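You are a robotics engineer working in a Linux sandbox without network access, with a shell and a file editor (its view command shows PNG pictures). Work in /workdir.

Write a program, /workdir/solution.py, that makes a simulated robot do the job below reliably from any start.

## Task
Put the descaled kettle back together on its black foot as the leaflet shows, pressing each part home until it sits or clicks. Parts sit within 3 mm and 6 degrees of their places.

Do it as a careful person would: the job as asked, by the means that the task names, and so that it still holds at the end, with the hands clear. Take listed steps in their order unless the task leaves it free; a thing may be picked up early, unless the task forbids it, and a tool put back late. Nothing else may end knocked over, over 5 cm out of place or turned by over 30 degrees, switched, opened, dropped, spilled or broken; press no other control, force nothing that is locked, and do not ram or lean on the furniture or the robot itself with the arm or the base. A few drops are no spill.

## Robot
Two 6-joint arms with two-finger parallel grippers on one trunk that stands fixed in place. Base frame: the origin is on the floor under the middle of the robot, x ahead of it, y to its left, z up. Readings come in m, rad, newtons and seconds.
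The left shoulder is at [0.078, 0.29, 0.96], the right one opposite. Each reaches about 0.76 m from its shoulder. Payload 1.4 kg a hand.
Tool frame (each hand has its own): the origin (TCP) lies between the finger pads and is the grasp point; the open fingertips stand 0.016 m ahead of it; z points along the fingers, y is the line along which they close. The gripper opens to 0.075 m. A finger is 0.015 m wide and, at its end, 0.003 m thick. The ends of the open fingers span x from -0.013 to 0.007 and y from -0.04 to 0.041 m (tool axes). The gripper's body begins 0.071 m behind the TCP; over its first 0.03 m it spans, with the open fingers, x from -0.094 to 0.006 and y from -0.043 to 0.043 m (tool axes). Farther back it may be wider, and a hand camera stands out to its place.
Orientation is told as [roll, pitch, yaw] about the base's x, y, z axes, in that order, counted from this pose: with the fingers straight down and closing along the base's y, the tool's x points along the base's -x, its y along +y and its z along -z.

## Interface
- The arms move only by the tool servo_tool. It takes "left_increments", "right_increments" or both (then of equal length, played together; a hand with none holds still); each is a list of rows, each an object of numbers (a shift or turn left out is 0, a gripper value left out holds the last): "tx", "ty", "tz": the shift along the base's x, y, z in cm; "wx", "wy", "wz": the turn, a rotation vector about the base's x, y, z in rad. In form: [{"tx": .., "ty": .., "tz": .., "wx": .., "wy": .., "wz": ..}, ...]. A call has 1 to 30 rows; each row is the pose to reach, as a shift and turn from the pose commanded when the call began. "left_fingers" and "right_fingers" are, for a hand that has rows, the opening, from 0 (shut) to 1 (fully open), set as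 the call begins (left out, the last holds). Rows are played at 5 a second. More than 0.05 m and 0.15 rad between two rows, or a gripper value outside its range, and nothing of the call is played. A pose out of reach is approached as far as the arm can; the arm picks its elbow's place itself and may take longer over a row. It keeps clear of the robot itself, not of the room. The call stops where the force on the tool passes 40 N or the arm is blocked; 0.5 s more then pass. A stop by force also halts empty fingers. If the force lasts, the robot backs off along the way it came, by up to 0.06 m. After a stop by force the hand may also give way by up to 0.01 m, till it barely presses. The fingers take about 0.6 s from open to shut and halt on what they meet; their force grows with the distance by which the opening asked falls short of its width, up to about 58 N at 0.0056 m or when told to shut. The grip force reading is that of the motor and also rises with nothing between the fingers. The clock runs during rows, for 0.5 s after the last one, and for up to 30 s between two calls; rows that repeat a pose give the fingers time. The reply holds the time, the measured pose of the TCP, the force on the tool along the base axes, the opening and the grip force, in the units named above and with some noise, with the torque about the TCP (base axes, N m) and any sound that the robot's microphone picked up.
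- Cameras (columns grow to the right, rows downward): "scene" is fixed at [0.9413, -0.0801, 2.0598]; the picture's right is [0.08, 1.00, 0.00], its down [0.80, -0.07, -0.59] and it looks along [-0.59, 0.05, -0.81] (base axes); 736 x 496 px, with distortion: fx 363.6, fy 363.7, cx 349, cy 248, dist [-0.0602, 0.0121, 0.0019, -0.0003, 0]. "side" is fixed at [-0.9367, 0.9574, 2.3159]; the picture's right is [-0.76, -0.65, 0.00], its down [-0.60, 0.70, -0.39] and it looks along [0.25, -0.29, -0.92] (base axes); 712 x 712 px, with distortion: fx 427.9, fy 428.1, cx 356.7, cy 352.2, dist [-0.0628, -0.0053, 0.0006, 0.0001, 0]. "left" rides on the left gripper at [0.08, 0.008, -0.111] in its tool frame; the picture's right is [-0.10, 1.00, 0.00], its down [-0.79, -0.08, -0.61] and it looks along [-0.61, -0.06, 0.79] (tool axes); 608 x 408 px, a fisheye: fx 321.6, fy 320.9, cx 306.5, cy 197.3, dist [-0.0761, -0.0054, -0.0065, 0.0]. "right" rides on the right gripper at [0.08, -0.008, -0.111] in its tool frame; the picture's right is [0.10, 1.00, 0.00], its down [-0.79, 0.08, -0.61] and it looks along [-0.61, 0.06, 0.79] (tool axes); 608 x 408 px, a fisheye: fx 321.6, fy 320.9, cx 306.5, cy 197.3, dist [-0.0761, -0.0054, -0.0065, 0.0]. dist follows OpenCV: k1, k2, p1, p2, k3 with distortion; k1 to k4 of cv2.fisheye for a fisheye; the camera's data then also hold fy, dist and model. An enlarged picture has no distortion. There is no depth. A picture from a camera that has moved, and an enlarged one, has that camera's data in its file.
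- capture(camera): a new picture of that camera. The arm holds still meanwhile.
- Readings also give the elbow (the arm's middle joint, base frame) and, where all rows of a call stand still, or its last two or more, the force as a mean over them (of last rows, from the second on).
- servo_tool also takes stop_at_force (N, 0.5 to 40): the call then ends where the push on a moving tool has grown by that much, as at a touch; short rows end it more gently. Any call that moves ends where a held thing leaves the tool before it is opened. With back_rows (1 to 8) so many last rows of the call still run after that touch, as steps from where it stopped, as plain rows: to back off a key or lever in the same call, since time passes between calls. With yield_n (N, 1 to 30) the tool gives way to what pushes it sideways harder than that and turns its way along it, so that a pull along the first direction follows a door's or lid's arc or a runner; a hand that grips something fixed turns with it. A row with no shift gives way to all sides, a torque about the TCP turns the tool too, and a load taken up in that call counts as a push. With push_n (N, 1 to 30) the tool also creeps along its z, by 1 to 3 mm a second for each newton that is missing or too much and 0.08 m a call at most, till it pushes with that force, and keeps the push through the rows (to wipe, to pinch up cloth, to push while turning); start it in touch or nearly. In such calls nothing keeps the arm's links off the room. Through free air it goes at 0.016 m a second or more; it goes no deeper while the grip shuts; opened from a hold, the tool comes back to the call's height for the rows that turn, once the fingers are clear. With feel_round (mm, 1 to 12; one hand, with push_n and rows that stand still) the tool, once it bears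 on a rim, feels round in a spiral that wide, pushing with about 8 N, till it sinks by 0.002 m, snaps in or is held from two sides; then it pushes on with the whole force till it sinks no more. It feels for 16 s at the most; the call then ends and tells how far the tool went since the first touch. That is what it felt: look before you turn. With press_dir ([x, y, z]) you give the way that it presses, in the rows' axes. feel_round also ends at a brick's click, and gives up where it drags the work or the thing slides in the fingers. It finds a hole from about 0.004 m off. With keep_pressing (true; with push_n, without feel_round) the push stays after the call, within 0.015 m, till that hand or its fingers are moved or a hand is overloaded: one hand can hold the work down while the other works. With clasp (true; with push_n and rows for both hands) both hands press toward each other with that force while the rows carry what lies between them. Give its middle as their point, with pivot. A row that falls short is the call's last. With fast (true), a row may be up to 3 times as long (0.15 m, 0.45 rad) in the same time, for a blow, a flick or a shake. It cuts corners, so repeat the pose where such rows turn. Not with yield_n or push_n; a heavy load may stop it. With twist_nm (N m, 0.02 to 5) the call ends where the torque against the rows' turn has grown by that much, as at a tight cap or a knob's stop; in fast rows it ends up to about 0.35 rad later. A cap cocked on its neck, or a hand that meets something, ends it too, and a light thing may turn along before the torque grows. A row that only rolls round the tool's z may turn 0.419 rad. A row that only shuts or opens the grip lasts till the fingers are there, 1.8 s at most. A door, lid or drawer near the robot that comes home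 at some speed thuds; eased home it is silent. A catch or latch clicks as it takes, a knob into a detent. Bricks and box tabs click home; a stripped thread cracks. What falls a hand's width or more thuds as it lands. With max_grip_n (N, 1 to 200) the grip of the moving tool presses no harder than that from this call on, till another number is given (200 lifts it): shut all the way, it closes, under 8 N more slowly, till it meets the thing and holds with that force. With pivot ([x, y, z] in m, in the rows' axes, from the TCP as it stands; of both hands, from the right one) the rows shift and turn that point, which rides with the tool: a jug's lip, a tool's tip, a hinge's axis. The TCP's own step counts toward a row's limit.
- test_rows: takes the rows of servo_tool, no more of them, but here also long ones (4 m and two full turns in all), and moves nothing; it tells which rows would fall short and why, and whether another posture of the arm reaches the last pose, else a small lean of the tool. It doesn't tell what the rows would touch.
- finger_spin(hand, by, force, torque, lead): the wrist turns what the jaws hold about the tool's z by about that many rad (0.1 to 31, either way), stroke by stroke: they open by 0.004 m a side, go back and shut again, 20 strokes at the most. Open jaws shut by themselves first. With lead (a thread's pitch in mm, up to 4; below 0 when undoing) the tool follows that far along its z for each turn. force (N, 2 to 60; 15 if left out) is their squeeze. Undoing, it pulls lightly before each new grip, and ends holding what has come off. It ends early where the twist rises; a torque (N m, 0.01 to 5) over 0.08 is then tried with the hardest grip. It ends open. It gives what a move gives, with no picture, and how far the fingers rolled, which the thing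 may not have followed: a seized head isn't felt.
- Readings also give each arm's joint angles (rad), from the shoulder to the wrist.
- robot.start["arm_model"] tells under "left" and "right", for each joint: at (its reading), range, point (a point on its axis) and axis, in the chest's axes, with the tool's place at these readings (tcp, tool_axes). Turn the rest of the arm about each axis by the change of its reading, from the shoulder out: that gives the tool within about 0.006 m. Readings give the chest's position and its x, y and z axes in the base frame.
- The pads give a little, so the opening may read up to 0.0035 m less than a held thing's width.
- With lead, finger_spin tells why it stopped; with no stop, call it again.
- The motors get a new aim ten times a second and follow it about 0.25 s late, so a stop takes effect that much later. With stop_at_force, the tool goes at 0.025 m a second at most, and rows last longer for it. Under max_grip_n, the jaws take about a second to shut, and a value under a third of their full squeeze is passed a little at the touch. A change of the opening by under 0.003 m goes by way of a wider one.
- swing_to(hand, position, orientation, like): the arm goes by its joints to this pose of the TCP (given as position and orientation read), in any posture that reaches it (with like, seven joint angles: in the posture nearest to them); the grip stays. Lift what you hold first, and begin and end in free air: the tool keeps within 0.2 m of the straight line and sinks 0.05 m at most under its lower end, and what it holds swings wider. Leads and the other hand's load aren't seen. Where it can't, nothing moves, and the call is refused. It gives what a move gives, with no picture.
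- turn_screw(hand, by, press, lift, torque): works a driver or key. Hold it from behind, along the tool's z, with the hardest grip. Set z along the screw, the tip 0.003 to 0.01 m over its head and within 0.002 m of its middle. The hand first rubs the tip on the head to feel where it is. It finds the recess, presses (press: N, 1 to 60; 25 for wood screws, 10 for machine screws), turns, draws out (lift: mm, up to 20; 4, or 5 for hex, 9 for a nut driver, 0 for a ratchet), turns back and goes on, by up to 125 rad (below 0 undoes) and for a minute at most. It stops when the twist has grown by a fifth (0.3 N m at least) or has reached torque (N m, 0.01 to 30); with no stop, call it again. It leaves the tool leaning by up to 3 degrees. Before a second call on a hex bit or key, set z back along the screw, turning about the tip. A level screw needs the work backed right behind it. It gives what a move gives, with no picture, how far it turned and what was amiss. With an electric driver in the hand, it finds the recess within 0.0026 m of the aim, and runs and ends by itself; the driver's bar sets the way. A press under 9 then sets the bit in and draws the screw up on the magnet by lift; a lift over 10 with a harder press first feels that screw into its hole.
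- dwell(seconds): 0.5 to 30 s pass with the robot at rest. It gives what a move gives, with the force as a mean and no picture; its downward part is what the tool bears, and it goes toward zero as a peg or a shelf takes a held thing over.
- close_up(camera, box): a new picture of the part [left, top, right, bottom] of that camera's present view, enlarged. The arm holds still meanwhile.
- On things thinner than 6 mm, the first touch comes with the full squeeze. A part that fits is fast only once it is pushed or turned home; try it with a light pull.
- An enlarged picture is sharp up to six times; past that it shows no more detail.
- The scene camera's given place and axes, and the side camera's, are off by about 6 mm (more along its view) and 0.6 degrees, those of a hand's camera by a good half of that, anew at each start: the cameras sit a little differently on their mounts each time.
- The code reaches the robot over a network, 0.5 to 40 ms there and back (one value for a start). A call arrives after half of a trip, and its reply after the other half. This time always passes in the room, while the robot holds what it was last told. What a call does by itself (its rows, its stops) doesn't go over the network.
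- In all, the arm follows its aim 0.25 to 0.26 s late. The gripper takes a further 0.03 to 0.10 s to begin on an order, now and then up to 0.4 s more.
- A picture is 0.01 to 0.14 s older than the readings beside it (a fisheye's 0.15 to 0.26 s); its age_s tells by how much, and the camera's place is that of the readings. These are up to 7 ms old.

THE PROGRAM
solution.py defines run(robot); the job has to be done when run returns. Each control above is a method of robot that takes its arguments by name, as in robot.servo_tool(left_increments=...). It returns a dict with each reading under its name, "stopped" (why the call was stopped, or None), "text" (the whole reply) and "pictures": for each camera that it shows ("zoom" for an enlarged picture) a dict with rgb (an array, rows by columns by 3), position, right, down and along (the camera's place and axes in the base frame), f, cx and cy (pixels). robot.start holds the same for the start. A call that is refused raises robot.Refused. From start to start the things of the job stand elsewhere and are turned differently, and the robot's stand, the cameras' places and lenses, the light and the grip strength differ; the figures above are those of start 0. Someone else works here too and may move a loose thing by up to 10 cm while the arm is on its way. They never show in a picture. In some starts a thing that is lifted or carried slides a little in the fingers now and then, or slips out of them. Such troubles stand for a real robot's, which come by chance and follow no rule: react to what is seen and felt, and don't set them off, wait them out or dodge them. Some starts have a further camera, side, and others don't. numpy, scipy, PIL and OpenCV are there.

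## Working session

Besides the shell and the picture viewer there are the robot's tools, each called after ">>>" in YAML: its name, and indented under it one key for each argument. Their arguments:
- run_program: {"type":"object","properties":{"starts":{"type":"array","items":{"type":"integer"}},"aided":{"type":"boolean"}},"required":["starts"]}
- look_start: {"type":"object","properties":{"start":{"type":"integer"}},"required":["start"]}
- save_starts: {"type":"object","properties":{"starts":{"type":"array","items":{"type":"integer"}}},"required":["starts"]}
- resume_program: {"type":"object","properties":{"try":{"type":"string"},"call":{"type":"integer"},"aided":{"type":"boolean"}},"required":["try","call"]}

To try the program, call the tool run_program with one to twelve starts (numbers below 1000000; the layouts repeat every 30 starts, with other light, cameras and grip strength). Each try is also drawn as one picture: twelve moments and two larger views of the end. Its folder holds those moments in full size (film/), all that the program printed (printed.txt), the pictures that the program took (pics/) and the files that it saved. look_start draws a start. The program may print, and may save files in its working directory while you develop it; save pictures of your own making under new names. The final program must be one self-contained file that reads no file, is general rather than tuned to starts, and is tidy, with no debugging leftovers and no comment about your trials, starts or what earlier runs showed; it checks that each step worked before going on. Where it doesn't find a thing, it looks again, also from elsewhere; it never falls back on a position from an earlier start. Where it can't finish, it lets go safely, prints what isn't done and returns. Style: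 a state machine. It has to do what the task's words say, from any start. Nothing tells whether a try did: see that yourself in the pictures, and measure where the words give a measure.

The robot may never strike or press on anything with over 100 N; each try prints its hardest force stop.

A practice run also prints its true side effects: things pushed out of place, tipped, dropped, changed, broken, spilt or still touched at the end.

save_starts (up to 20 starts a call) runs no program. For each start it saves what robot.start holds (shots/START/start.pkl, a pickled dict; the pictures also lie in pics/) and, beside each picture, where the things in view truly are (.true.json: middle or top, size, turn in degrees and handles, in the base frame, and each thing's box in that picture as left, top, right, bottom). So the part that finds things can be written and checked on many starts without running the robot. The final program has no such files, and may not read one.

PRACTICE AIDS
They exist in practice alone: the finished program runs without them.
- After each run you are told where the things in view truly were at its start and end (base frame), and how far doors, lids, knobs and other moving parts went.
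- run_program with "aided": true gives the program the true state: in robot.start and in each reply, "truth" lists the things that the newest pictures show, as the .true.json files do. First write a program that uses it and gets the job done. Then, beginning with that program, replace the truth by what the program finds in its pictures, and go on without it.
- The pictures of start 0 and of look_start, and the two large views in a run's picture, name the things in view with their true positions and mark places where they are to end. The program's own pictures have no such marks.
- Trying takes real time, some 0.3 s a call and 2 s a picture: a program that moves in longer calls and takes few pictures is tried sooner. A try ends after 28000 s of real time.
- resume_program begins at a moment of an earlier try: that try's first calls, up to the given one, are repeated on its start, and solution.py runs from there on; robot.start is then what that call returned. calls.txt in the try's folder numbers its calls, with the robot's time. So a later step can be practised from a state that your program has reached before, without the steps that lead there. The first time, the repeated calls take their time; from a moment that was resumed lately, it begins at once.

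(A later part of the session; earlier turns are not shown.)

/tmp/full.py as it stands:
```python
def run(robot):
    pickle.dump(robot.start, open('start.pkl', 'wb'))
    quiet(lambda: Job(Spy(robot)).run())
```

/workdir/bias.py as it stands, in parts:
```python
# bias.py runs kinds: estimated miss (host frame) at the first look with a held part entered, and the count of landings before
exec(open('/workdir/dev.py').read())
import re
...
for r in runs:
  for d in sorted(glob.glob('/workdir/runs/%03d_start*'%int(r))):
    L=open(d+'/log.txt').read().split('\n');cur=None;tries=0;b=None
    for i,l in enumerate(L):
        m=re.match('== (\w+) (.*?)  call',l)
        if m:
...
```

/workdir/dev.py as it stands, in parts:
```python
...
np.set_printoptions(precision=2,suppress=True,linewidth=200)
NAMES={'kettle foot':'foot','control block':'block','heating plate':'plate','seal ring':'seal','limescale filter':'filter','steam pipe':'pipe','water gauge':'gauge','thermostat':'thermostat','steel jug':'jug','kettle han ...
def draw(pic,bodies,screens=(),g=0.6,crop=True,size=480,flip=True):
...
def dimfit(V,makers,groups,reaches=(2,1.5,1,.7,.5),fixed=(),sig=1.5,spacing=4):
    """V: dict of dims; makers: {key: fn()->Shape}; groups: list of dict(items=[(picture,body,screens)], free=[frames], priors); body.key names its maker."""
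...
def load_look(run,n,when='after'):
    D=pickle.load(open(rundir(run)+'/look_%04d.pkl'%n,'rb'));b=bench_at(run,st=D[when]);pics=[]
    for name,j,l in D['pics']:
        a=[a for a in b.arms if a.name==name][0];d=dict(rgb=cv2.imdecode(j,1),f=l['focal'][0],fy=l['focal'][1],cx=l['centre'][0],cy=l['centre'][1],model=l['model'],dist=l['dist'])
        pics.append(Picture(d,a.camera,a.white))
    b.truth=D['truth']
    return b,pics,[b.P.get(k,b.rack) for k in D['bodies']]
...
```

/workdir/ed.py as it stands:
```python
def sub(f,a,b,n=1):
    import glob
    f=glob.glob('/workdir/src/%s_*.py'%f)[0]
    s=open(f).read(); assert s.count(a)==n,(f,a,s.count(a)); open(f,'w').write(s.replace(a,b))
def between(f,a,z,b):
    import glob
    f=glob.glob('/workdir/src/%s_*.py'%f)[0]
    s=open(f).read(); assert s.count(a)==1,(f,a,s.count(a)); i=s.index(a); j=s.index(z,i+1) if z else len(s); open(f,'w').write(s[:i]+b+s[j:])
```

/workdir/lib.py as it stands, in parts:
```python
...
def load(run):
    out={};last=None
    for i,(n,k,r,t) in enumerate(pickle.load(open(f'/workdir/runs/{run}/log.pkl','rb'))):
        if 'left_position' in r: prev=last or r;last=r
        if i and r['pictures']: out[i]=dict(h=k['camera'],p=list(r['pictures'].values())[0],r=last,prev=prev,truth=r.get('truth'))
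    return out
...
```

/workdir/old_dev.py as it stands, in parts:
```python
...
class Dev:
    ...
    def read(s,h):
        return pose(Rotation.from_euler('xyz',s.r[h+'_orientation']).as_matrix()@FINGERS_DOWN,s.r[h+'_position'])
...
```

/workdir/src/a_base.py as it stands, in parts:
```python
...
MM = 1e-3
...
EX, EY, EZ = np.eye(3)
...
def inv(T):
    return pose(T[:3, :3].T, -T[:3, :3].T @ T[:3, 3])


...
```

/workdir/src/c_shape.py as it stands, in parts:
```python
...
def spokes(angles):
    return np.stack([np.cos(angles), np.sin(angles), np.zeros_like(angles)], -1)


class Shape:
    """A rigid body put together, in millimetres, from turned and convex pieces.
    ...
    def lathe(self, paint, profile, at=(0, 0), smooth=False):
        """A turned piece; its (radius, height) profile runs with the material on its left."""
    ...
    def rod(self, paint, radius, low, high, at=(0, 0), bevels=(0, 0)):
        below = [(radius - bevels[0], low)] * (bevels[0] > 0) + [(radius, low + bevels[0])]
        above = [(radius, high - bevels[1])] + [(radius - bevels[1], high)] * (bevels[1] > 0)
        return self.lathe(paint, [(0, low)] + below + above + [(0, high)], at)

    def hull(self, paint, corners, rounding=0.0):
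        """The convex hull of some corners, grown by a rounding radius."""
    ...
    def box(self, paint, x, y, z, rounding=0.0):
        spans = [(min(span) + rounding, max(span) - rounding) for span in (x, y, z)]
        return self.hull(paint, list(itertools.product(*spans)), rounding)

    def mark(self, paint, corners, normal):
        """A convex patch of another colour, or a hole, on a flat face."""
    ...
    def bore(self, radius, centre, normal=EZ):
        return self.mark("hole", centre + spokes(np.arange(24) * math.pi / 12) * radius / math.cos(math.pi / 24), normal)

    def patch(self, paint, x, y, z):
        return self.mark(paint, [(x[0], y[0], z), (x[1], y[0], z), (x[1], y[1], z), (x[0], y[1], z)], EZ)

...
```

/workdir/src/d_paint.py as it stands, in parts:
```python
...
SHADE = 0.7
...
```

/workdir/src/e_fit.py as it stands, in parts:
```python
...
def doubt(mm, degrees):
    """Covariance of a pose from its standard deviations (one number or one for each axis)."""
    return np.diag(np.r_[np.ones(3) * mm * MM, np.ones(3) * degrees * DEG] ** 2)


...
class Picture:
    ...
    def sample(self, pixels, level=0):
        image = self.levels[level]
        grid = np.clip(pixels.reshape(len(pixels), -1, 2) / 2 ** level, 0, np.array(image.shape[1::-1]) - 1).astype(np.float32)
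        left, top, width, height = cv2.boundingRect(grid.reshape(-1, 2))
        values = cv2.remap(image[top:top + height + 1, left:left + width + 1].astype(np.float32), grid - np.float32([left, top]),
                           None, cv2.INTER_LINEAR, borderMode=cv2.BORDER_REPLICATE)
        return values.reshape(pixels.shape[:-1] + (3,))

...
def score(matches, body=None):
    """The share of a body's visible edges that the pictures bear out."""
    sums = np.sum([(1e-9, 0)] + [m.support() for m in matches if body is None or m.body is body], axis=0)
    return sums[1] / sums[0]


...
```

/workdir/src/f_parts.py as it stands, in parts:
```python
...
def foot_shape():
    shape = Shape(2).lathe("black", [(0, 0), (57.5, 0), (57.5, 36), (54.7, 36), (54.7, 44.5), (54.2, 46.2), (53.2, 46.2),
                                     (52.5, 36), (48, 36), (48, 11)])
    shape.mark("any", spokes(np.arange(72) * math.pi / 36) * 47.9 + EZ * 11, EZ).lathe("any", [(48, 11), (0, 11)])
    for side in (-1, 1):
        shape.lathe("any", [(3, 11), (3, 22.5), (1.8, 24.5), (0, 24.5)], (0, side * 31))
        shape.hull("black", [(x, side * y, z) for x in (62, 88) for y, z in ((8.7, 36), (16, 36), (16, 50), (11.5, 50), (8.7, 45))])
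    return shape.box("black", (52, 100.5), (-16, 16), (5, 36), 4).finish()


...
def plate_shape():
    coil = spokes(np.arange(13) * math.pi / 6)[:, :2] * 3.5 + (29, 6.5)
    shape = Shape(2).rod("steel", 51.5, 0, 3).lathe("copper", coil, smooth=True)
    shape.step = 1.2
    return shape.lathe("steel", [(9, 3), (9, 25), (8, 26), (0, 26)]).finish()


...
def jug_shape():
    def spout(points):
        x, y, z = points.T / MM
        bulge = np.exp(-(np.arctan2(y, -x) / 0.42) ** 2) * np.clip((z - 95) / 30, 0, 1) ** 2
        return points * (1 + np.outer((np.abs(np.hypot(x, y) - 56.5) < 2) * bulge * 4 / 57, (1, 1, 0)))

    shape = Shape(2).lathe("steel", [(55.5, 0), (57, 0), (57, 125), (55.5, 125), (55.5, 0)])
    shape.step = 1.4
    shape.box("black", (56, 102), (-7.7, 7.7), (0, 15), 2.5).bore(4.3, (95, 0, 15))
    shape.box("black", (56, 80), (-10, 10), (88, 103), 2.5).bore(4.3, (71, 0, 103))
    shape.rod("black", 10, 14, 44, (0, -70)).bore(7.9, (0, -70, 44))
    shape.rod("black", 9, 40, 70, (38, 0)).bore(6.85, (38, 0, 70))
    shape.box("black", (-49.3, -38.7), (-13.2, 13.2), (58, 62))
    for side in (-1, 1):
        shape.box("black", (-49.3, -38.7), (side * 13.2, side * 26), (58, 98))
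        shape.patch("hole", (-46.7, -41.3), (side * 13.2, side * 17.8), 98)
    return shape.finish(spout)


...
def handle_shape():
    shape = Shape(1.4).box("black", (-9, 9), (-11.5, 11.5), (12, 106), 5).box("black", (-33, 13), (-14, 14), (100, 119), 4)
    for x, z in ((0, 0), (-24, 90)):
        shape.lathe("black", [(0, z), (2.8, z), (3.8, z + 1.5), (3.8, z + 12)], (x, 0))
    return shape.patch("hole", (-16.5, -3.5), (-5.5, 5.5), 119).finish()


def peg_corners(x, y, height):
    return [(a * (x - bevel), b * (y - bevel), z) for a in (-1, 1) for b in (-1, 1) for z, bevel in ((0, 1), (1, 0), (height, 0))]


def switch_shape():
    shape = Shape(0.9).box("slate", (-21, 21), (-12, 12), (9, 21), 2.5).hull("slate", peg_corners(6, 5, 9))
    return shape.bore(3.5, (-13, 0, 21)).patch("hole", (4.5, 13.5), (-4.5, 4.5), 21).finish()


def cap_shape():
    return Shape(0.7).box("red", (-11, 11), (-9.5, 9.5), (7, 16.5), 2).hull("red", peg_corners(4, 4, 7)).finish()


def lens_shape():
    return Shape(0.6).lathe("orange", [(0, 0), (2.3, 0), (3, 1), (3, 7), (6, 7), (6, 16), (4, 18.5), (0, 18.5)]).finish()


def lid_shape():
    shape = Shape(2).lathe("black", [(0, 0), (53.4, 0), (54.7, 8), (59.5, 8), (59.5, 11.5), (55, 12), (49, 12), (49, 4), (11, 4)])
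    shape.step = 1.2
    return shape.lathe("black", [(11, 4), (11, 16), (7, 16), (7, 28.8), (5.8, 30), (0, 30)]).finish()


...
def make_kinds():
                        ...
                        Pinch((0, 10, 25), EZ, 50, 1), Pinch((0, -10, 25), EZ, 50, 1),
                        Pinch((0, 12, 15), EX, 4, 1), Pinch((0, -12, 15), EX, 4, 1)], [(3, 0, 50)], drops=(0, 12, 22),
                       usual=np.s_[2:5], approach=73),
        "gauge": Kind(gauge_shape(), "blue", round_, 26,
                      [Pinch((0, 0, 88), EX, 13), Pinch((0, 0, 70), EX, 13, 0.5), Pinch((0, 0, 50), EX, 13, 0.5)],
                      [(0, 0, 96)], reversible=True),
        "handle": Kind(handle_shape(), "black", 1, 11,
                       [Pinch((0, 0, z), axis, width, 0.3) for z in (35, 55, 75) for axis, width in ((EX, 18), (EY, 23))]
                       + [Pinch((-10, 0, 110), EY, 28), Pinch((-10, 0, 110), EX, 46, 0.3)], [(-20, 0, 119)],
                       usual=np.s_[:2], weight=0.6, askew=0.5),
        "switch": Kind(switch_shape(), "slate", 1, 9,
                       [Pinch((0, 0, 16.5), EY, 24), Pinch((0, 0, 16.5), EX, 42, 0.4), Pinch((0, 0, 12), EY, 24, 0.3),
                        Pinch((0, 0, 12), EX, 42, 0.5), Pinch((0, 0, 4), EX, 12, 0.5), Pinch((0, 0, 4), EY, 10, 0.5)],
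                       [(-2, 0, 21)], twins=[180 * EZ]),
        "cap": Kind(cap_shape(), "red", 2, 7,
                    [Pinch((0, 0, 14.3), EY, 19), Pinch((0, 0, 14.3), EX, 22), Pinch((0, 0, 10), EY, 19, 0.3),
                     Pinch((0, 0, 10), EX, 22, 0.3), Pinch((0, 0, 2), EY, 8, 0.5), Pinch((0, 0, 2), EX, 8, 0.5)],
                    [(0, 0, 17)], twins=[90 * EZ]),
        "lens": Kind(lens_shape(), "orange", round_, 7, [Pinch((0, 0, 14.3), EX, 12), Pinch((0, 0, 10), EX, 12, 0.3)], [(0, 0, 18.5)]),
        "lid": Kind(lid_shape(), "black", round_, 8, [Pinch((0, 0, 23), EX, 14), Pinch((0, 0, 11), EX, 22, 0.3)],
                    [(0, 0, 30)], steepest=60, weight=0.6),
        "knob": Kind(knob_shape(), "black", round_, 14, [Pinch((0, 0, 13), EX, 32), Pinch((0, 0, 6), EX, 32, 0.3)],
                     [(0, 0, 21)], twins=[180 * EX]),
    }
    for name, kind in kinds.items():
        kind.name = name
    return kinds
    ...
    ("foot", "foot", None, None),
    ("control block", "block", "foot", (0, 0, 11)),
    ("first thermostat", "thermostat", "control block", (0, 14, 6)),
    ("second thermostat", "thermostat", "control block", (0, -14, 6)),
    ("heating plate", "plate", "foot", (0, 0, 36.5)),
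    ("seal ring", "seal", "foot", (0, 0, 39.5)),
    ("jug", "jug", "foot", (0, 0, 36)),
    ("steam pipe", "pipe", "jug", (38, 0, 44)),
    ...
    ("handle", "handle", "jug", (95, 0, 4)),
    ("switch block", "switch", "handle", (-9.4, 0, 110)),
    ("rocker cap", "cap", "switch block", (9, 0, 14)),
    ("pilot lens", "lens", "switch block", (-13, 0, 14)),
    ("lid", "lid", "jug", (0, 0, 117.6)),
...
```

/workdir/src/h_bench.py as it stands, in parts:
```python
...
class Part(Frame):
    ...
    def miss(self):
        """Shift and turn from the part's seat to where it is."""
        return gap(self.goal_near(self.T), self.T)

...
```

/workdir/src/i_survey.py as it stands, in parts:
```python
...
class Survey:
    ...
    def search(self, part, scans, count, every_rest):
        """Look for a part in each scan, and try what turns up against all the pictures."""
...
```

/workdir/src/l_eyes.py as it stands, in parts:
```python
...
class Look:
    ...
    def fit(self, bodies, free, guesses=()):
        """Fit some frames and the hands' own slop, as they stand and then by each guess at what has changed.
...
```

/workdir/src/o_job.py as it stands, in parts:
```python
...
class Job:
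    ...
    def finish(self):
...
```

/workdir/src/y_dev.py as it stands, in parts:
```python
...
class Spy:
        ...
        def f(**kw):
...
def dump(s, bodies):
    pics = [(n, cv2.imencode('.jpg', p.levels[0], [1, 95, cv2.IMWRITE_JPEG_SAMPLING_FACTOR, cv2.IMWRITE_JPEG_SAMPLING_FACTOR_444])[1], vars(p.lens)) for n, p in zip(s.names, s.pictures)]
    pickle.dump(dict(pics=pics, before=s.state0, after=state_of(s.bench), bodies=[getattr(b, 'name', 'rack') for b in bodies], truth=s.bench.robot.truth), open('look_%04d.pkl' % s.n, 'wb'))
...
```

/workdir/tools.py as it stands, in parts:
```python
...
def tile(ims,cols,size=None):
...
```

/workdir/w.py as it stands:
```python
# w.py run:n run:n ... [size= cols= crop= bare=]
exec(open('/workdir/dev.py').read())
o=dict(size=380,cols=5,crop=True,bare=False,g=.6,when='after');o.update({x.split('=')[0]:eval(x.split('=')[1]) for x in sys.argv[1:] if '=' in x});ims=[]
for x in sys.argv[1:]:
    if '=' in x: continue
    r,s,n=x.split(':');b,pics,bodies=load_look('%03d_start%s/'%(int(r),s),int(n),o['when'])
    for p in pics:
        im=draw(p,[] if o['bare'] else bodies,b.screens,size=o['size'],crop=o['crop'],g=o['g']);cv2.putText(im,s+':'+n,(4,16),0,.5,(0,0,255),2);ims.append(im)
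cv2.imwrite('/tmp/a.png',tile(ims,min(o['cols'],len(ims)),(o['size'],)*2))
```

```bash
cd /workdir && cat > refit.py <<'E'
exec(open('/workdir/dev.py').read())
import re,random
V=dict(jr=57,ji=55.5,bl=104,bw=7.7,b0=0,bh=15,br=2.5,bx=94.5,bb=4.3,ul=80,uw=10,u0=88,uh=103,ur=2.5,ux=70.5,ub=4.3,gr=10,g0=14,gh=44,gy=70,gb=7.9,pr=9,p0=40,ph=70,px=38,pb=6.85,
 f0=49.3,f1=38.7,fy=13.2,fo=26,fz=58,fb=62,fh=98,sp=4,
 a0=9,a1=9,aw=11.5,az=12,at=106,ar=5,t0=34.5,t1=11.5,tw=14,tz=100,tr=4,pg=3.8,qx=24,qz=90,h0=16,h1=3,hw=5.5,
 tl=100.5,tt=36,t5=5,tv=16,t4=4,c0=62,c1=88,cw=16,ch=50,ci=11.5,fH=36,
 sw=12,s0=9,sr=2.5,sb=3.5,sx=13,s1=4.5,s2=13.5,s3=4.5,sl=21)
class D_:
    def __getattr__(s,k): return V[k]
v=D_()
def foot():
    shape = Shape(2).lathe("black", [(0, 0), (57.5, 0), (57.5, v.fH), (54.7, v.fH), (54.7, 44.5), (54.2, 46.2), (53.2, 46.2),(52.5, 36), (48, 36), (48, 11)])
    shape.lathe("any", [(48, 11), (0, 11)])
    for side in (-1, 1):
        shape.hull("black", [(x, side * y, z) for x in (v.c0, v.c1) for y, z in ((8.7, 36), (v.cw, 36), (v.cw, v.ch), (v.ci, v.ch), (8.7, 45))])
    return shape.box("black", (52, v.tl), (-v.tv, v.tv), (v.t5, v.tt), v.t4).finish()
def jug():
    def spout(points):
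        x, y, z = points.T / MM
        bulge = np.exp(-(np.arctan2(y, -x) / 0.42) ** 2) * np.clip((z - 95) / 30, 0, 1) ** 2
        return points * (1 + np.outer((np.abs(np.hypot(x, y) - 56.5) < 2) * bulge * v.sp / 57, (1, 1, 0)))
    shape = Shape(2).lathe("steel", [(v.ji, 0), (v.jr, 0), (v.jr, 125), (v.ji, 125), (v.ji, 0)])
    shape.step = 1.4
    shape.box("black", (56, v.bl), (-v.bw, v.bw), (v.b0, v.bh), v.br).bore(v.bb, (v.bx, 0, v.bh))
    shape.box("black", (56, v.ul), (-v.uw, v.uw), (v.u0, v.uh), v.ur).bore(v.ub, (v.ux, 0, v.uh))
    shape.rod("black", v.gr, v.g0, v.gh, (0, -v.gy)).bore(v.gb, (0, -v.gy, v.gh))
    shape.rod("black", v.pr, v.p0, v.ph, (v.px, 0)).bore(v.pb, (v.px, 0, v.ph))
    shape.box("black", (-v.f0, -v.f1), (-v.fy, v.fy), (v.fz, v.fb))
    for side in (-1, 1):
        shape.box("black", (-v.f0, -v.f1), (side * v.fy, side * v.fo), (v.fz, v.fh))
        shape.patch("hole", (-46.7, -41.3), (side * 13.2, side * 17.8), v.fh)
    return shape.finish(spout)
def handle():
    shape = Shape(1.4).box("black", (-v.a0, v.a1), (-v.aw, v.aw), (v.az, v.at), v.ar).box("black", (-v.t0, v.t1), (-v.tw, v.tw), (v.tz, 119), v.tr)
    for x, z in ((0, 0), (-v.qx, v.qz)):
        shape.lathe("black", [(0, z), (v.pg-1, z), (v.pg, z + 1.5), (v.pg, z + 12)], (x, 0))
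    return shape.patch("hole", (-v.h0, -v.h1), (-v.hw, v.hw), 119).finish()
def switch():
    shape = Shape(0.9).box("slate", (-v.sl, v.sl), (-v.sw, v.sw), (v.s0, 21), v.sr).hull("slate", peg_corners(6, 5, 9))
    return shape.bore(v.sb, (-v.sx, 0, 21)).patch("hole", (v.s1, v.s2), (-v.s3, v.s3), 21).finish()
def looks(name,runs,per,pat='MISS'):
    out=[]
    for r in runs:
        for d in sorted(glob.glob('/workdir/runs/%03d_start*'%r)):
            cur=None;ns=[]
            for l in open(d+'/log.txt'):
                m=re.match(r'== (\w+) (.*?)  call',l)
                if m: cur=m[2]
                if cur==name and l.startswith('  look') and (('MISS' in l)==(pat=='MISS')) and 'held' in l and float(l.split()[3])>.55: ns.append(int(l.split()[1]))
            out+=[(d.split('/')[-1],n) for n in random.sample(ns,min(per,len(ns)))]
    return out
def groups(L,keys):
    G=[]
    for run,n in L:
        b,pics,bodies=load_look(run,n)
        for p in pics: p.shade=SHADE
        bodies=[x for x in bodies if hasattr(x,'kind')]
        for x in bodies: x.key=x.kind.name if x.kind.name in keys else None;x.covariance=doubt(1.5,1) if x is not b.foot else doubt(.01,.01)
        tools=[p.frame.parent for p in pics]
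        for t in tools: t.covariance=doubt(4,.7)
        G.append(dict(items=[(p,x,b.screens) for p in pics for x in bodies],free=bodies+tools,b=b,tag=(run,n)))
    return G
if __name__=='__main__':
    random.seed(int(sys.argv[1]))
    L=looks('handle',(23,24),2)+looks('handle',(23,24),1,'')+looks('switch block',(23,24),2)+looks('rocker cap',(23,),1)+looks('water gauge',(23,),1)[::2]+looks('steam pipe',(23,),1)[::2]+looks('limescale filter',(23,),1)[::2]
    M=dict(foot=foot,jug=jug,handle=handle,switch=switch);G=groups(L,M)
    dimfit(V,M,G,reaches=(2.5,2,1.5,1,.7,.5),sig=1.5)
    pickle.dump(V,open('/tmp/V%s.pkl'%sys.argv[1],'wb'))
E
(time python3 refit.py 1) 2>&1 | tail -5 & (python3 refit.py 2) 2>&1 | tail -2; wait
```

```text
jr=57.03, ji=55.56, bl=105.02, bw=8.11, b0=-0.49, bh=14.95, br=3.18, bx=94.99, bb=4.37, ul=80.08, uw=9.97, u0=87.86, uh=102.99, ur=3.00, ux=71.05, ub=4.36, gr=9.91, g0=14.07, gh=44.16, gy=69.98, gb=7.81, pr=8.92, p0=40.32, ph=70.29, px=37.92, pb=6.90, f0=49.44, f1=38.67, fy=13.08, fo=25.90, fz=58.14, fb=61.87, fh=97.82, sp=3.99, a0=8.84, a1=9.07, aw=11.88, az=11.61, at=105.99?, ar=6.14, t0=34.61, t1=11.22, tw=13.99, tz=98.82, tr=5.37, pg=3.93, qx=23.79, qz=88.11, h0=16.11, h1=3.24, hw=5.43, tl=100.40, tt=36.56, t5=3.38, tv=15.79, t4=7.08, c0=62.26, c1=90.89, cw=15.97, ch=49.95, ci=11.51, fH=36.51, sw=12.02, s0=8.90, sr=3.15, sb=3.40, sx=13.10, s1=4.58, s2=13.56, s3=4.45, sl=21.06 | 75 75 75 74 74 74 78 77 73 74 75 75 78 80 76 76 76 74 77 75 71 73 76 76 70 71 73 75 80 74 64 66 82 71 76 63 83 84 81 81 80 83 82 88 75 75 71 73 73 79 77 74 76 77 82 78 76 80 80

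real	0m54.975s
user	0m53.764s
sys	0m0.720s
jr=57.04, ji=55.57, bl=105.14, bw=8.15, b0=-0.58, bh=14.92, br=3.46, bx=94.98, bb=4.38, ul=80.06, uw=9.96, u0=87.87, uh=103.00, ur=2.94, ux=71.07, ub=4.36, gr=9.94, g0=14.07, gh=44.14, gy=69.97, gb=7.81, pr=8.93, p0=40.25, ph=70.15, px=37.95, pb=6.91, f0=49.45, f1=38.69, fy=13.06, fo=25.91, fz=58.07, fb=61.87, fh=97.81, sp=3.98, a0=8.91, a1=8.92, aw=11.90, az=11.53, at=105.98?, ar=6.09, t0=34.85, t1=11.05, tw=13.99, tz=98.87, tr=5.33, pg=3.89, qx=23.98, qz=88.09, h0=16.28, h1=3.37, hw=5.46, tl=100.29, tt=36.49, t5=3.36, tv=15.84, t4=7.26, c0=62.09, c1=90.68, cw=15.97, ch=49.87, ci=11.52, fH=36.57, sw=12.02, s0=8.95, sr=3.14, sb=3.41, sx=13.10, s1=4.59, s2=13.58, s3=4.46, sl=21.10 | 76 74 75 74 74 74 77 77 73 72 76 74 78 80 76 76 75 76 75 74 71 71 76 76 71 72 74 74 79 73 61 71 74 73 73 70 83 83 81 81 80 83 82 88 77 75 73 72 74 79 77 74 76 77 82 79 74 81 80
```

```bash
cd /workdir && cat > refit2.py <<'E'
import sys
_n=__name__;__name__='x';exec(open('/workdir/refit.py').read());V.update(pickle.load(open('/tmp/V2.pkl','rb')));old=[k for k in V if k not in ('at',)];V['at']=101
V.update(kx=15,ky=39,kz=14,kb=3.5,kp=31,kt=8,kq=14,k1=11.3,k2=13.8,k3=20, Tr=9.5,T0=8,Tb=1,Ts=7.5, Pr=51.5,Ph=3,Pc=29,Pz=6.5,Pw=3.5,Pp=9, Si=46.5,So=51.5,Sb=50.7,
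 Ft=2,Fw=17,Fl=18,Fz=38,Fv=2, Cx=11,Cy=9.5,C0=7,Ch=16.5,Cr=2,Cp=4, Lr=6,L0=7,L1=16,L2=4,Lh=18.5,Lp=3, Dp=54.7,Dq=53.4,D8=8,Dh=11.5,Dg=12,Dk=55,Di=49,D4=4,Db=11,Dc=16,Dd=7,De=5.8,Nr=15.8,Nb=1,Nh=21,
 Or=54.7,Oi=52.5,Oz=46.2,Ow=48,Of=11,Oy=31,Oh=24.5)
def foot():
    shape = Shape(2).lathe("black", [(0, 0), (57.5, 0), (57.5, v.fH), (v.Or, v.fH), (v.Or, v.Oz-1.7), (v.Or-.5, v.Oz), (v.Oi+.7, v.Oz),(v.Oi, v.fH), (v.Ow, v.fH), (v.Ow, v.Of)])
    shape.mark("any", spokes(np.arange(72) * math.pi / 36) * (v.Ow-.1) + EZ * v.Of, EZ).lathe("any", [(v.Ow, v.Of), (0, v.Of)])
    for side in (-1, 1):
        shape.lathe("any", [(3, 11), (3, v.Oh-2), (1.8, v.Oh), (0, v.Oh)], (0, side * v.Oy))
        shape.hull("black", [(x, side * y, z) for x in (v.c0, v.c1) for y, z in ((8.7, 36), (v.cw, 36), (v.cw, v.ch), (v.ci, v.ch), (8.7, 45))])
    return shape.box("black", (52, v.tl), (-v.tv, v.tv), (v.t5, v.tt), v.t4).finish()
def block():
    shape = Shape(1.2).box("grey", (-v.kx, v.kx), (-v.ky, v.ky), (0, v.kz))
    for side in (-1, 1):
        shape.bore(v.kb, (0, side * v.kp, v.kz)).bore(v.kt, (0, side * v.kq, v.kz))
        shape.patch("brass", (side * v.k1, side * v.k2), (-v.k3, v.k3), v.kz+.3)
    return shape.finish()
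def thermostat(): return Shape(0.8).rod("yellow", v.Tr, v.T0, 18, bevels=(0, v.Tb)).lathe("steel", [(0, 0), (v.Ts-1, 0), (v.Ts, 1.5), (v.Ts, v.T0)]).finish()
def plate():
    coil = spokes(np.arange(13) * math.pi / 6)[:, :2] * v.Pw + (v.Pc, v.Pz)
    shape = Shape(2).rod("steel", v.Pr, 0, v.Ph).lathe("copper", coil, smooth=True);shape.step = 1.2
    return shape.lathe("steel", [(v.Pp, 3), (v.Pp, 25), (v.Pp-1, 26), (0, 26)]).finish()
def seal(): return Shape(1.6).lathe("red", [(v.Si, 0), (v.So, 0), (v.So, 16.7), (v.Sb, 18), (v.Si, 18), (v.Si, 0)]).finish()
def filt():
    shape = Shape(1).box("cream", (-v.Ft, v.Ft), (-v.Fw, v.Fw), (0, 50)).box("cream", (2, v.Fl), (-v.Fv, v.Fv), (v.Fz, 50))
    for side in (-1, 1): shape.mark("grey", [(side * v.Ft, y, z) for y, z in ((-13, 5), (13, 5), (13, 35), (-13, 35))], side * EX)
    return shape.finish()
def cap(): return Shape(0.7).box("red", (-v.Cx, v.Cx), (-v.Cy, v.Cy), (v.C0, v.Ch), v.Cr).hull("red", peg_corners(v.Cp, v.Cp, 7)).finish()
def lens(): return Shape(0.6).lathe("orange", [(0, 0), (v.Lp-.7, 0), (v.Lp, 1), (v.Lp, v.L0), (v.Lr, v.L0), (v.Lr, v.L1), (v.L2, v.Lh), (0, v.Lh)]).finish()
def lid():
    shape = Shape(2).lathe("black", [(0, 0), (v.Dq, 0), (v.Dp, v.D8), (59.5, v.D8), (59.5, v.Dh), (v.Dk, v.Dg), (v.Di, v.Dg), (v.Di, v.D4), (v.Db, v.D4)]);shape.step = 1.2
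    return shape.lathe("black", [(v.Db, v.D4), (v.Db, v.Dc), (v.Dd, v.Dc), (v.Dd, 28.8), (v.De, 30), (0, 30)]).finish()
def knob(): return Shape(1).rod("black", v.Nr, 0, v.Nh, bevels=(0, v.Nb)).bore(7.5, (0, 0, 0), -EZ).finish()
random.seed(3)
if sys.argv[1]=='a':
    L=sum([looks(k,(23,),1) for k in ('control block','first thermostat','second thermostat','heating plate','seal ring','jug')],[])+looks('foot',(23,),1,'');M=dict(foot=foot,block=block,thermostat=thermostat,plate=plate,seal=seal,jug=jug)
else:
    L=looks('limescale filter',(23,),1)+looks('lid',(23,24),2)+looks('knob',(23,24),3)+looks('rocker cap',(23,),3)+looks('pilot lens',(23,),5)+looks('pilot lens',(23,),5,'')+looks('switch block',(23,24),3)+looks('handle',(24,),1)+looks('water gauge',(23,),1)[::2];M=dict(foot=foot,jug=jug,handle=handle,switch=switch,cap=cap,lens=lens,lid=lid,knob=knob,filter=filt)
G=groups(L,M);V0=dict(V)
dimfit(V,M,G,reaches=(2,1.5,1,.7,.5),sig=1.2,fixed=old+[k for k in V if (k[0] in 'kTPSO')!=(sys.argv[1]=='a')])
R={}
for g in G:
    for x in g['free']:
        if getattr(x,'seated',False) and x.host: R.setdefault(x.name,[]).append((inv(x.host.T)@x.T)[:3,3]/MM)
for k,x in R.items(): print(k,len(x),np.median(x,0),np.std(x,0))
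E
python3 refit2.py a 2>&1 | tail -6 & python3 refit2.py b 2>&1 | tail -7; wait; python3 w.py 23:7:1036 23:7:1159 size=600 cols=2 g=.45 bare=1 crop=0 || ls runs/023_start7/look_10[2-5]*
```

```text
at=101.01?, Ft=2.13, Fw=17.01, Fl=17.72, Fz=38.55, Fv=1.92, Cx=11.14, Cy=9.56, C0=7.49, Ch=16.96, Cr=2.59, Cp=4.07, Lr=5.98, L0=7.57, L1=15.60, L2=4.01, Lh=18.19, Lp=3.00, Dp=54.70?, Dq=53.08, D8=7.94, Dh=11.95, Dg=11.94, Dk=54.38, Di=48.97, D4=3.93, Db=10.99, Dc=15.95, Dd=6.92, De=5.80, Nr=15.31, Nb=0.04, Nh=21.41 | 80 75 77 80 73 78 78 78 80 69 69 69 72 67 69 71 66 66 66 67 82 77 77 90 90 90 88 88 84 83 83 81 81 81 81 83 80 74 73 76 72 74 74 74 74 73 74
jug 47 [ 0.3   0.14 36.12] [0.51 0.51 0.48]
lid 4 [  0.07  -0.02 117.24] [0.1  0.07 0.44]
switch block 8 [ -9.8    0.11 110.11] [0.22 1.15 0.68]
handle 17 [95.17  0.69  4.11] [0.23 0.31 0.44]
kx=14.98, ky=39.02, kz=13.94, kb=3.49, kp=31.05, kt=7.94, kq=14.04, k1=11.25, k2=13.81, k3=20.10, Tr=8.97, T0=7.38, Tb=0.02, Ts=7.34, Pr=51.57, Ph=2.39, Pc=29.02, Pz=5.81, Pw=3.51, Pp=9.00, Si=46.63, So=51.53, Sb=50.73, Or=54.75, Oi=52.35, Oz=46.71, Ow=48.04, Of=11.02, Oy=30.98, Oh=24.72 | 73 53 72 73 69 65 72 71 70 73 73 70 74 74 73 72 75 74 75 73 73 65 74 73 72 69 70 73 74 71 78 70 72 77 75 70 76 71 74 80 83 69 82 82 80 76 81 78 80 82 79 73 78 82 78 72 78 72 72 75 77 42 60 0 57 85 46 72 79 59
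control block 20 [-0.02 -0.05 11.68] [0.28 0.47 0.09]
runs/023_start7/look_1021.pkl
runs/023_start7/look_1027.pkl
runs/023_start7/look_1032.pkl
runs/023_start7/look_1040.pkl
runs/023_start7/look_1043.pkl
runs/023_start7/look_1050.pkl
runs/023_start7/look_1053.pkl
runs/023_start7/look_1058.pklTraceback (most recent call last):
  File "/workdir/w.py", line 6, in <module>
    r,s,n=x.split(':');b,pics,bodies=load_look('%03d_start%s/'%(int(r),s),int(n),o['when'])
                                     ~~~~~~~~~^^^^^^^^^^^^^^^^^^^^^^^^^^^^^^^^^^^^^^^^^^^^^
  File "<string>", line 86, in load_look
FileNotFoundError: [Errno 2] No such file or directory: '/workdir/runs/023_start7//look_1036.pkl'
```

```bash
cd /workdir && grep -A3 "PUT_IN first thermo" runs/023_start7/log.txt | cut -c1-40;  grep -A3 "PUT_IN knob" runs/024_start5/log.txt | cut -c1-40; n=$(grep -A2 "PUT_IN first thermo" runs/023_start7/log.txt | tail -1 | awk '{print $2}'); m=$(grep -A2 "PUT_IN knob" runs/024_start5/log.txt | tail -1 | awk '{print $2}'); cat > /tmp/z.py <<'E'
exec(open('/workdir/dev.py').read())
ims=[]
for x in sys.argv[1:]:
    r,s,n=x.split(':');b,pics,bodies=load_look('%03d_start%s/'%(int(r),s),int(n))
    for p in pics: ims.append(draw(p,bodies[:1],b.screens,size=380,g=.5))
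cv2.imwrite('/tmp/a.png',tile(ims,min(4,len(ims)),(380,380)))
E
python3 /tmp/z.py 23:7:$n 24:5:$m 23:7:1040 23:7:974
```

```text
== PUT_IN first thermostat  call 159  t 
  look 165 g1/3 0.83 0.82 0.66 held d [-
  look 170 g0/3 0.86 0.83 0.64 held d [-
  look 174 g0/3 0.85 0.82 0.64 held d [0
== PUT_IN knob  call 229  t 428 cpu 70
  look 235 g2/3 0.60 0.66 0.57 0.03 held
  look 235 g3/11 0.59 0.65 0.57 0.03 hel
  look 239 g0/3 0.57 0.64 0.53 0.03 held
```

View /tmp/a.png

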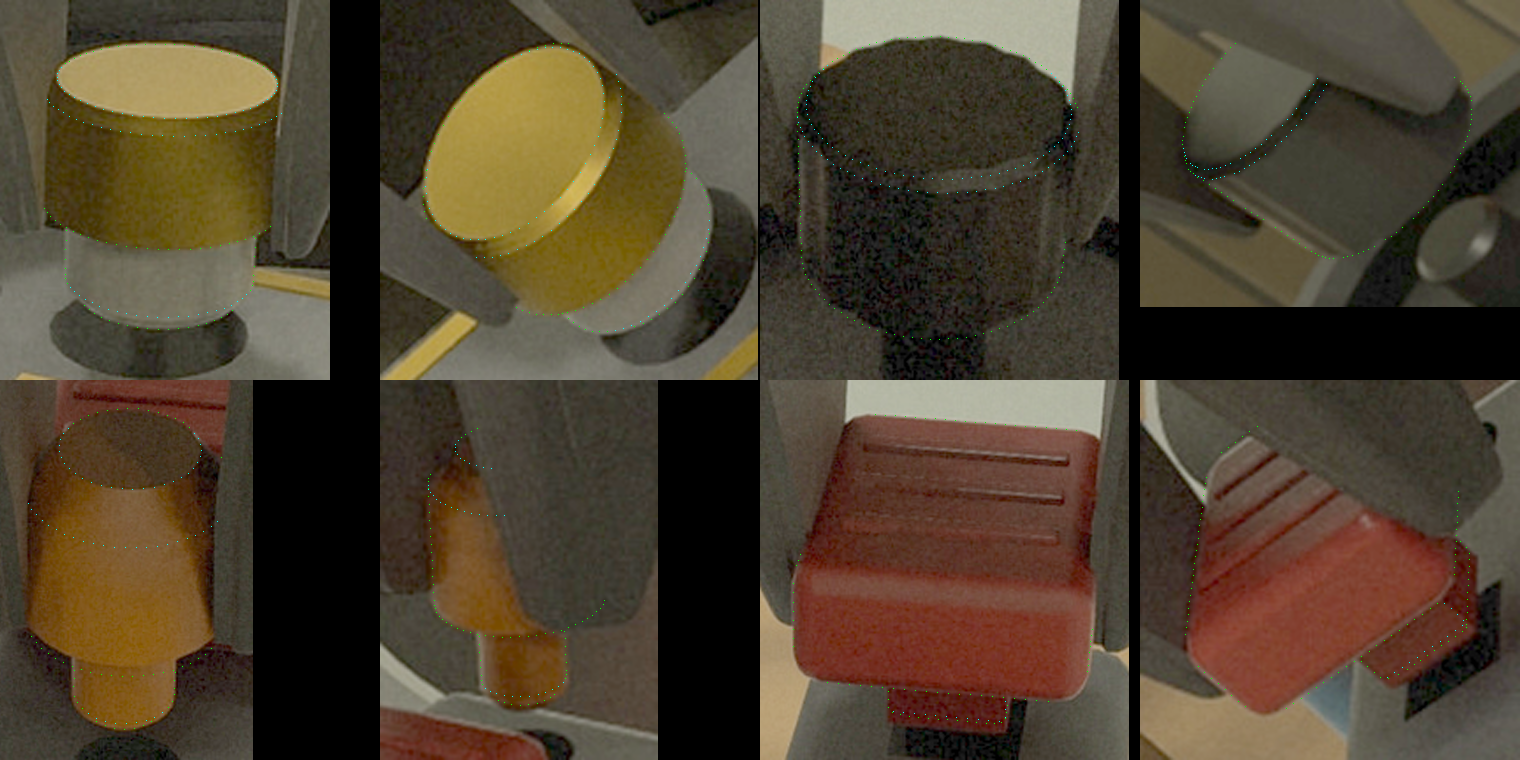

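```bash
cd /workdir && cat > /tmp/e1.py <<'E'
from ed import *
sub('f','''(57.5, 36), (54.7, 36), (54.7, 44.5), (54.2, 46.2), (53.2, 46.2),
                                     (52.5, 36), (48, 36), (48, 11)])''','''(57.5, 36.5), (54.7, 36.5), (54.7, 45), (54.2, 46.7), (53.1, 46.7),
                                     (52.4, 36.5), (48, 36.5), (48, 11)])''')
sub('f','for x in (62, 88)','for x in (62, 90.8)')
sub('f','(52, 100.5), (-16, 16), (5, 36), 4)','(48.5, 100.4), (-15.9, 15.9), (3.4, 36.5), 7.2)')
sub('f','''(56, 102), (-7.7, 7.7), (0, 15), 2.5).bore(4.3, (95, 0, 15))''','''(56, 105), (-8.1, 8.1), (0, 15), 3.2).bore(4.35, (95, 0, 15))''')
sub('f','''(88, 103), 2.5).bore(4.3, (71''','''(88, 103), 3).bore(4.35, (71''')
sub('f','''(-11.5, 11.5), (12, 106), 5).box("black", (-33, 13), (-14, 14), (100, 119), 4)''','''(-12, 12), (11.4, 101), 6).box("black", (-35, 11), (-14, 14), (99, 119), 5.3)''')
sub('f','''(-24, 90)):''','''(-24, 88)):''')
sub('f','''(2.8, z), (3.8, z + 1.5), (3.8, z + 12)''','''(3.1, z), (3.9, z + 1), (3.9, z + 11.4)''')
sub('f','(9, 21), 2.5)','(9, 21), 3.1)')
sub('f','shape.bore(3.5, (-13, 0, 21))','shape.bore(3.4, (-13, 0, 21))')
sub('f','(7, 16.5), 2).hull("red", peg_corners(4, 4, 7))','(8, 17), 2.5).hull("red", peg_corners(4, 4, 8))')
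sub('f','(3, 7), (6, 7), (6, 16), (4, 18.5), (0, 18.5)','(3, 8), (6, 8), (6, 16.3), (4, 19), (0, 19)')
sub('f','(53.4, 0), (54.7, 8), (59.5, 8), (59.5, 11.5), (55, 12), (49, 12)','(53.1, 0), (54.7, 8), (59.5, 8), (59.5, 12), (49, 12)')
sub('f','* 3.5 + (29, 6.5)','* 3.5 + (29, 5.8)')
sub('f','rod("steel", 51.5, 0, 3)','rod("steel", 51.5, 0, 2.4)')
sub('f','[(9, 3), (9, 25)','[(9, 2.4), (9, 25)')
sub('f','"red", 2, 7,','"red", 2, 8,')
sub('f','"orange", round_, 7,','"orange", round_, 8,')
sub('f','[(0, 0, 18.5)]','[(0, 0, 19)]')
sub('f','"foot", (0, 0, 11))','"foot", (0, 0, 11.7))')
sub('f','(0, 0, 36.5)),','(0, 0, 37)),')
sub('f','(0, 0, 39.5))','(0, 0, 39.8))')
sub('f','"jug", "foot", (0, 0, 36))','"jug", "foot", (0, 0, 36.6))')
sub('f','(-9.4, 0, 110)','(-10, 0, 110)')
sub('f','(9, 0, 14))','(9, 0, 13))')
sub('f','(-13, 0, 14))','(-13, 0, 13))')
sub('f','117.6','117.2')
E
PYTHONPATH=. python3 /tmp/e1.py; cat > /tmp/r3.py <<'E'
import sys
__name__='x';exec(open('/workdir/refit.py').read())
random.seed(5)
L=[]
for r,s in ((23,7),(23,4),(24,2),(24,5),(24,7),(24,1),(24,0),(24,9),(23,0),(23,2),(23,6)):
    ns=[int(f[-8:-4]) for f in sorted(glob.glob('runs/%03d_start%d/look_*.pkl'%(r,s)))]
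    log=open('runs/%03d_start%d/log.txt'%(r,s)).read()
    ns=[n for n in ns if re.search(r'look %d .*MISS|X %d '%(n,n),log)]
    L+=[('%03d_start%d'%(r,s),n) for n in (ns[::-1][::5] if (r,s)!=(23,7) else ns[:-30][::6]+ns[-30:])]
L=L[int(sys.argv[1])::2];R={}
for l in L:
    try: g=groups([l],{})[0]
    except Exception as e: continue
    pics=list({id(p):p for p,_,_ in g['items']}.values());bodies=[x for x in g['free'] if hasattr(x,'kind')]
    m,C=fit(pics,bodies,g['b'].screens,g['free'],(3,2,1.4,.9,.6))
    for i,x in enumerate(bodies):
        if x.host in bodies and x.miss()[0][2]<2.2*MM and min(score(m,x),score(m,x.host))>.5: R.setdefault(x.name,[]).append(np.r_[(inv(x.goal)@x.T)[:3,3]/MM,score(m,x)])
for k,x in R.items(): print(k,len(x),np.median(x,0),np.std(x,0)[:3])
E
python3 /tmp/r3.py 0 > /tmp/o0 & python3 /tmp/r3.py 1 > /tmp/o1; wait; sort /tmp/o0 /tmp/o1
```

```text
control block 6 [ 0.12  0.21 -0.17  0.83] [0.33 0.26 0.13]
control block 8 [ 0.01  0.32 -0.11  0.84] [0.26 0.49 0.22]
first thermostat 1 [0.2  0.24 0.6  0.72] [0. 0. 0.]
handle 25 [-0.05 -0.07 -0.13  0.84] [0.71 1.66 0.67]
handle 28 [-0.1   0.09 -0.04  0.83] [0.78 1.73 0.75]
heating plate 1 [ 0.62 -0.03  0.48  0.82] [0. 0. 0.]
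jug 55 [ 0.5   0.11 -0.24  0.79] [0.67 0.54 0.61]
jug 59 [ 0.61  0.11 -0.29  0.78] [0.72 0.61 0.76]
knob 4 [ 0.02 -0.06 -0.27  0.54] [0.23 0.3  0.8 ]
knob 4 [ 0.1   0.19 -0.04  0.53] [0.16 0.19 0.85]
lid 12 [ 0.11 -0.1   0.08  0.76] [0.32 0.15 1.  ]
lid 13 [ 0.06 -0.17  0.08  0.77] [0.3  0.13 0.85]
limescale filter 2 [-0.17  0.51 -0.19  0.94] [0.24 0.12 0.03]
pilot lens 3 [-0.12 -0.43  0.04  0.81] [0.25 0.48 0.58]
pilot lens 3 [-0.12 -0.57 -0.54  0.79] [0.73 0.21 0.98]
rocker cap 1 [ 0.32 -0.07  1.36  0.94] [0. 0. 0.]
rocker cap 2 [0.37 0.63 2.1  0.95] [0.22 0.87 0.07]
second thermostat 3 [0.06 0.11 0.03 0.84] [0.06 0.07 0.12]
switch block 15 [0.07 0.36 0.37 0.86] [0.32 0.31 0.68]
switch block 16 [0.06 0.11 0.48 0.84] [0.31 0.28 0.6 ]
```

```bash
cd /workdir && ls && wc -l src/* && cat mk.sh full.py part.py && cat ed.py
```

```text
__pycache__
bak
bias.py
camtruth.pkl
camtruth.py
dev.py
dims.json
ed.py
exp1.py
fiterr.py
full.py
lg.sh
lib.py
mk.sh
old_dev.py
part.py
pics
pmodels.py
refit.py
refit2.py
runs
sfm.py
shots
smoke.py
solution.py
src
st.py
start0
tools.py
tr.py
v.py
views.pkl
w.py
   202 src/a_base.py
    54 src/b_camera.py
   225 src/c_shape.py
    51 src/d_paint.py
   299 src/e_fit.py
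   305 src/f_parts.py
   296 src/g_arm.py
   301 src/h_bench.py
   226 src/i_survey.py
   118 src/j_room.py
   264 src/k_plan.py
   172 src/l_eyes.py
   416 src/m_skills.py
   136 src/n_seek.py
   164 src/o_job.py
   140 src/y_dev.py
  3369 total
cd /workdir; cat src/[a-w]_*.py src/y_dev.py ${1:-/tmp/e.py} > solution.py; python3 -m py_compile solution.py
def run(robot):
    pickle.dump(robot.start, open('start.pkl', 'wb')); LIMIT[0] = 2100
    quiet(lambda: Job(Spy(robot)).run())
def run(robot):
    pickle.dump(robot.start, open('start.pkl', 'wb'))
    s = start_number(robot); j = Job(Spy(robot)); LIMIT[0] = 950
    A = 'foot jug handle switch cap lens'; B = 'foot jug pipe filter gauge lid knob'; C = 'foot block thermostat plate seal jug'; D = 'foot jug lid knob handle switch'
    only(j, {0: A, 2: A, 4: A, 9: A, 1: C, 5: B, 6: B, 7: C, 8: B, 3: D}[s])
    quiet(j.run)
def sub(f,a,b,n=1):
    import glob
    f=glob.glob('/workdir/src/%s_*.py'%f)[0]
    s=open(f).read(); assert s.count(a)==n,(f,a,s.count(a)); open(f,'w').write(s.replace(a,b))
def between(f,a,z,b):
    import glob
    f=glob.glob('/workdir/src/%s_*.py'%f)[0]
    s=open(f).read(); assert s.count(a)==1,(f,a,s.count(a)); i=s.index(a); j=s.index(z,i+1) if z else len(s); open(f,'w').write(s[:i]+b+s[j:])
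```

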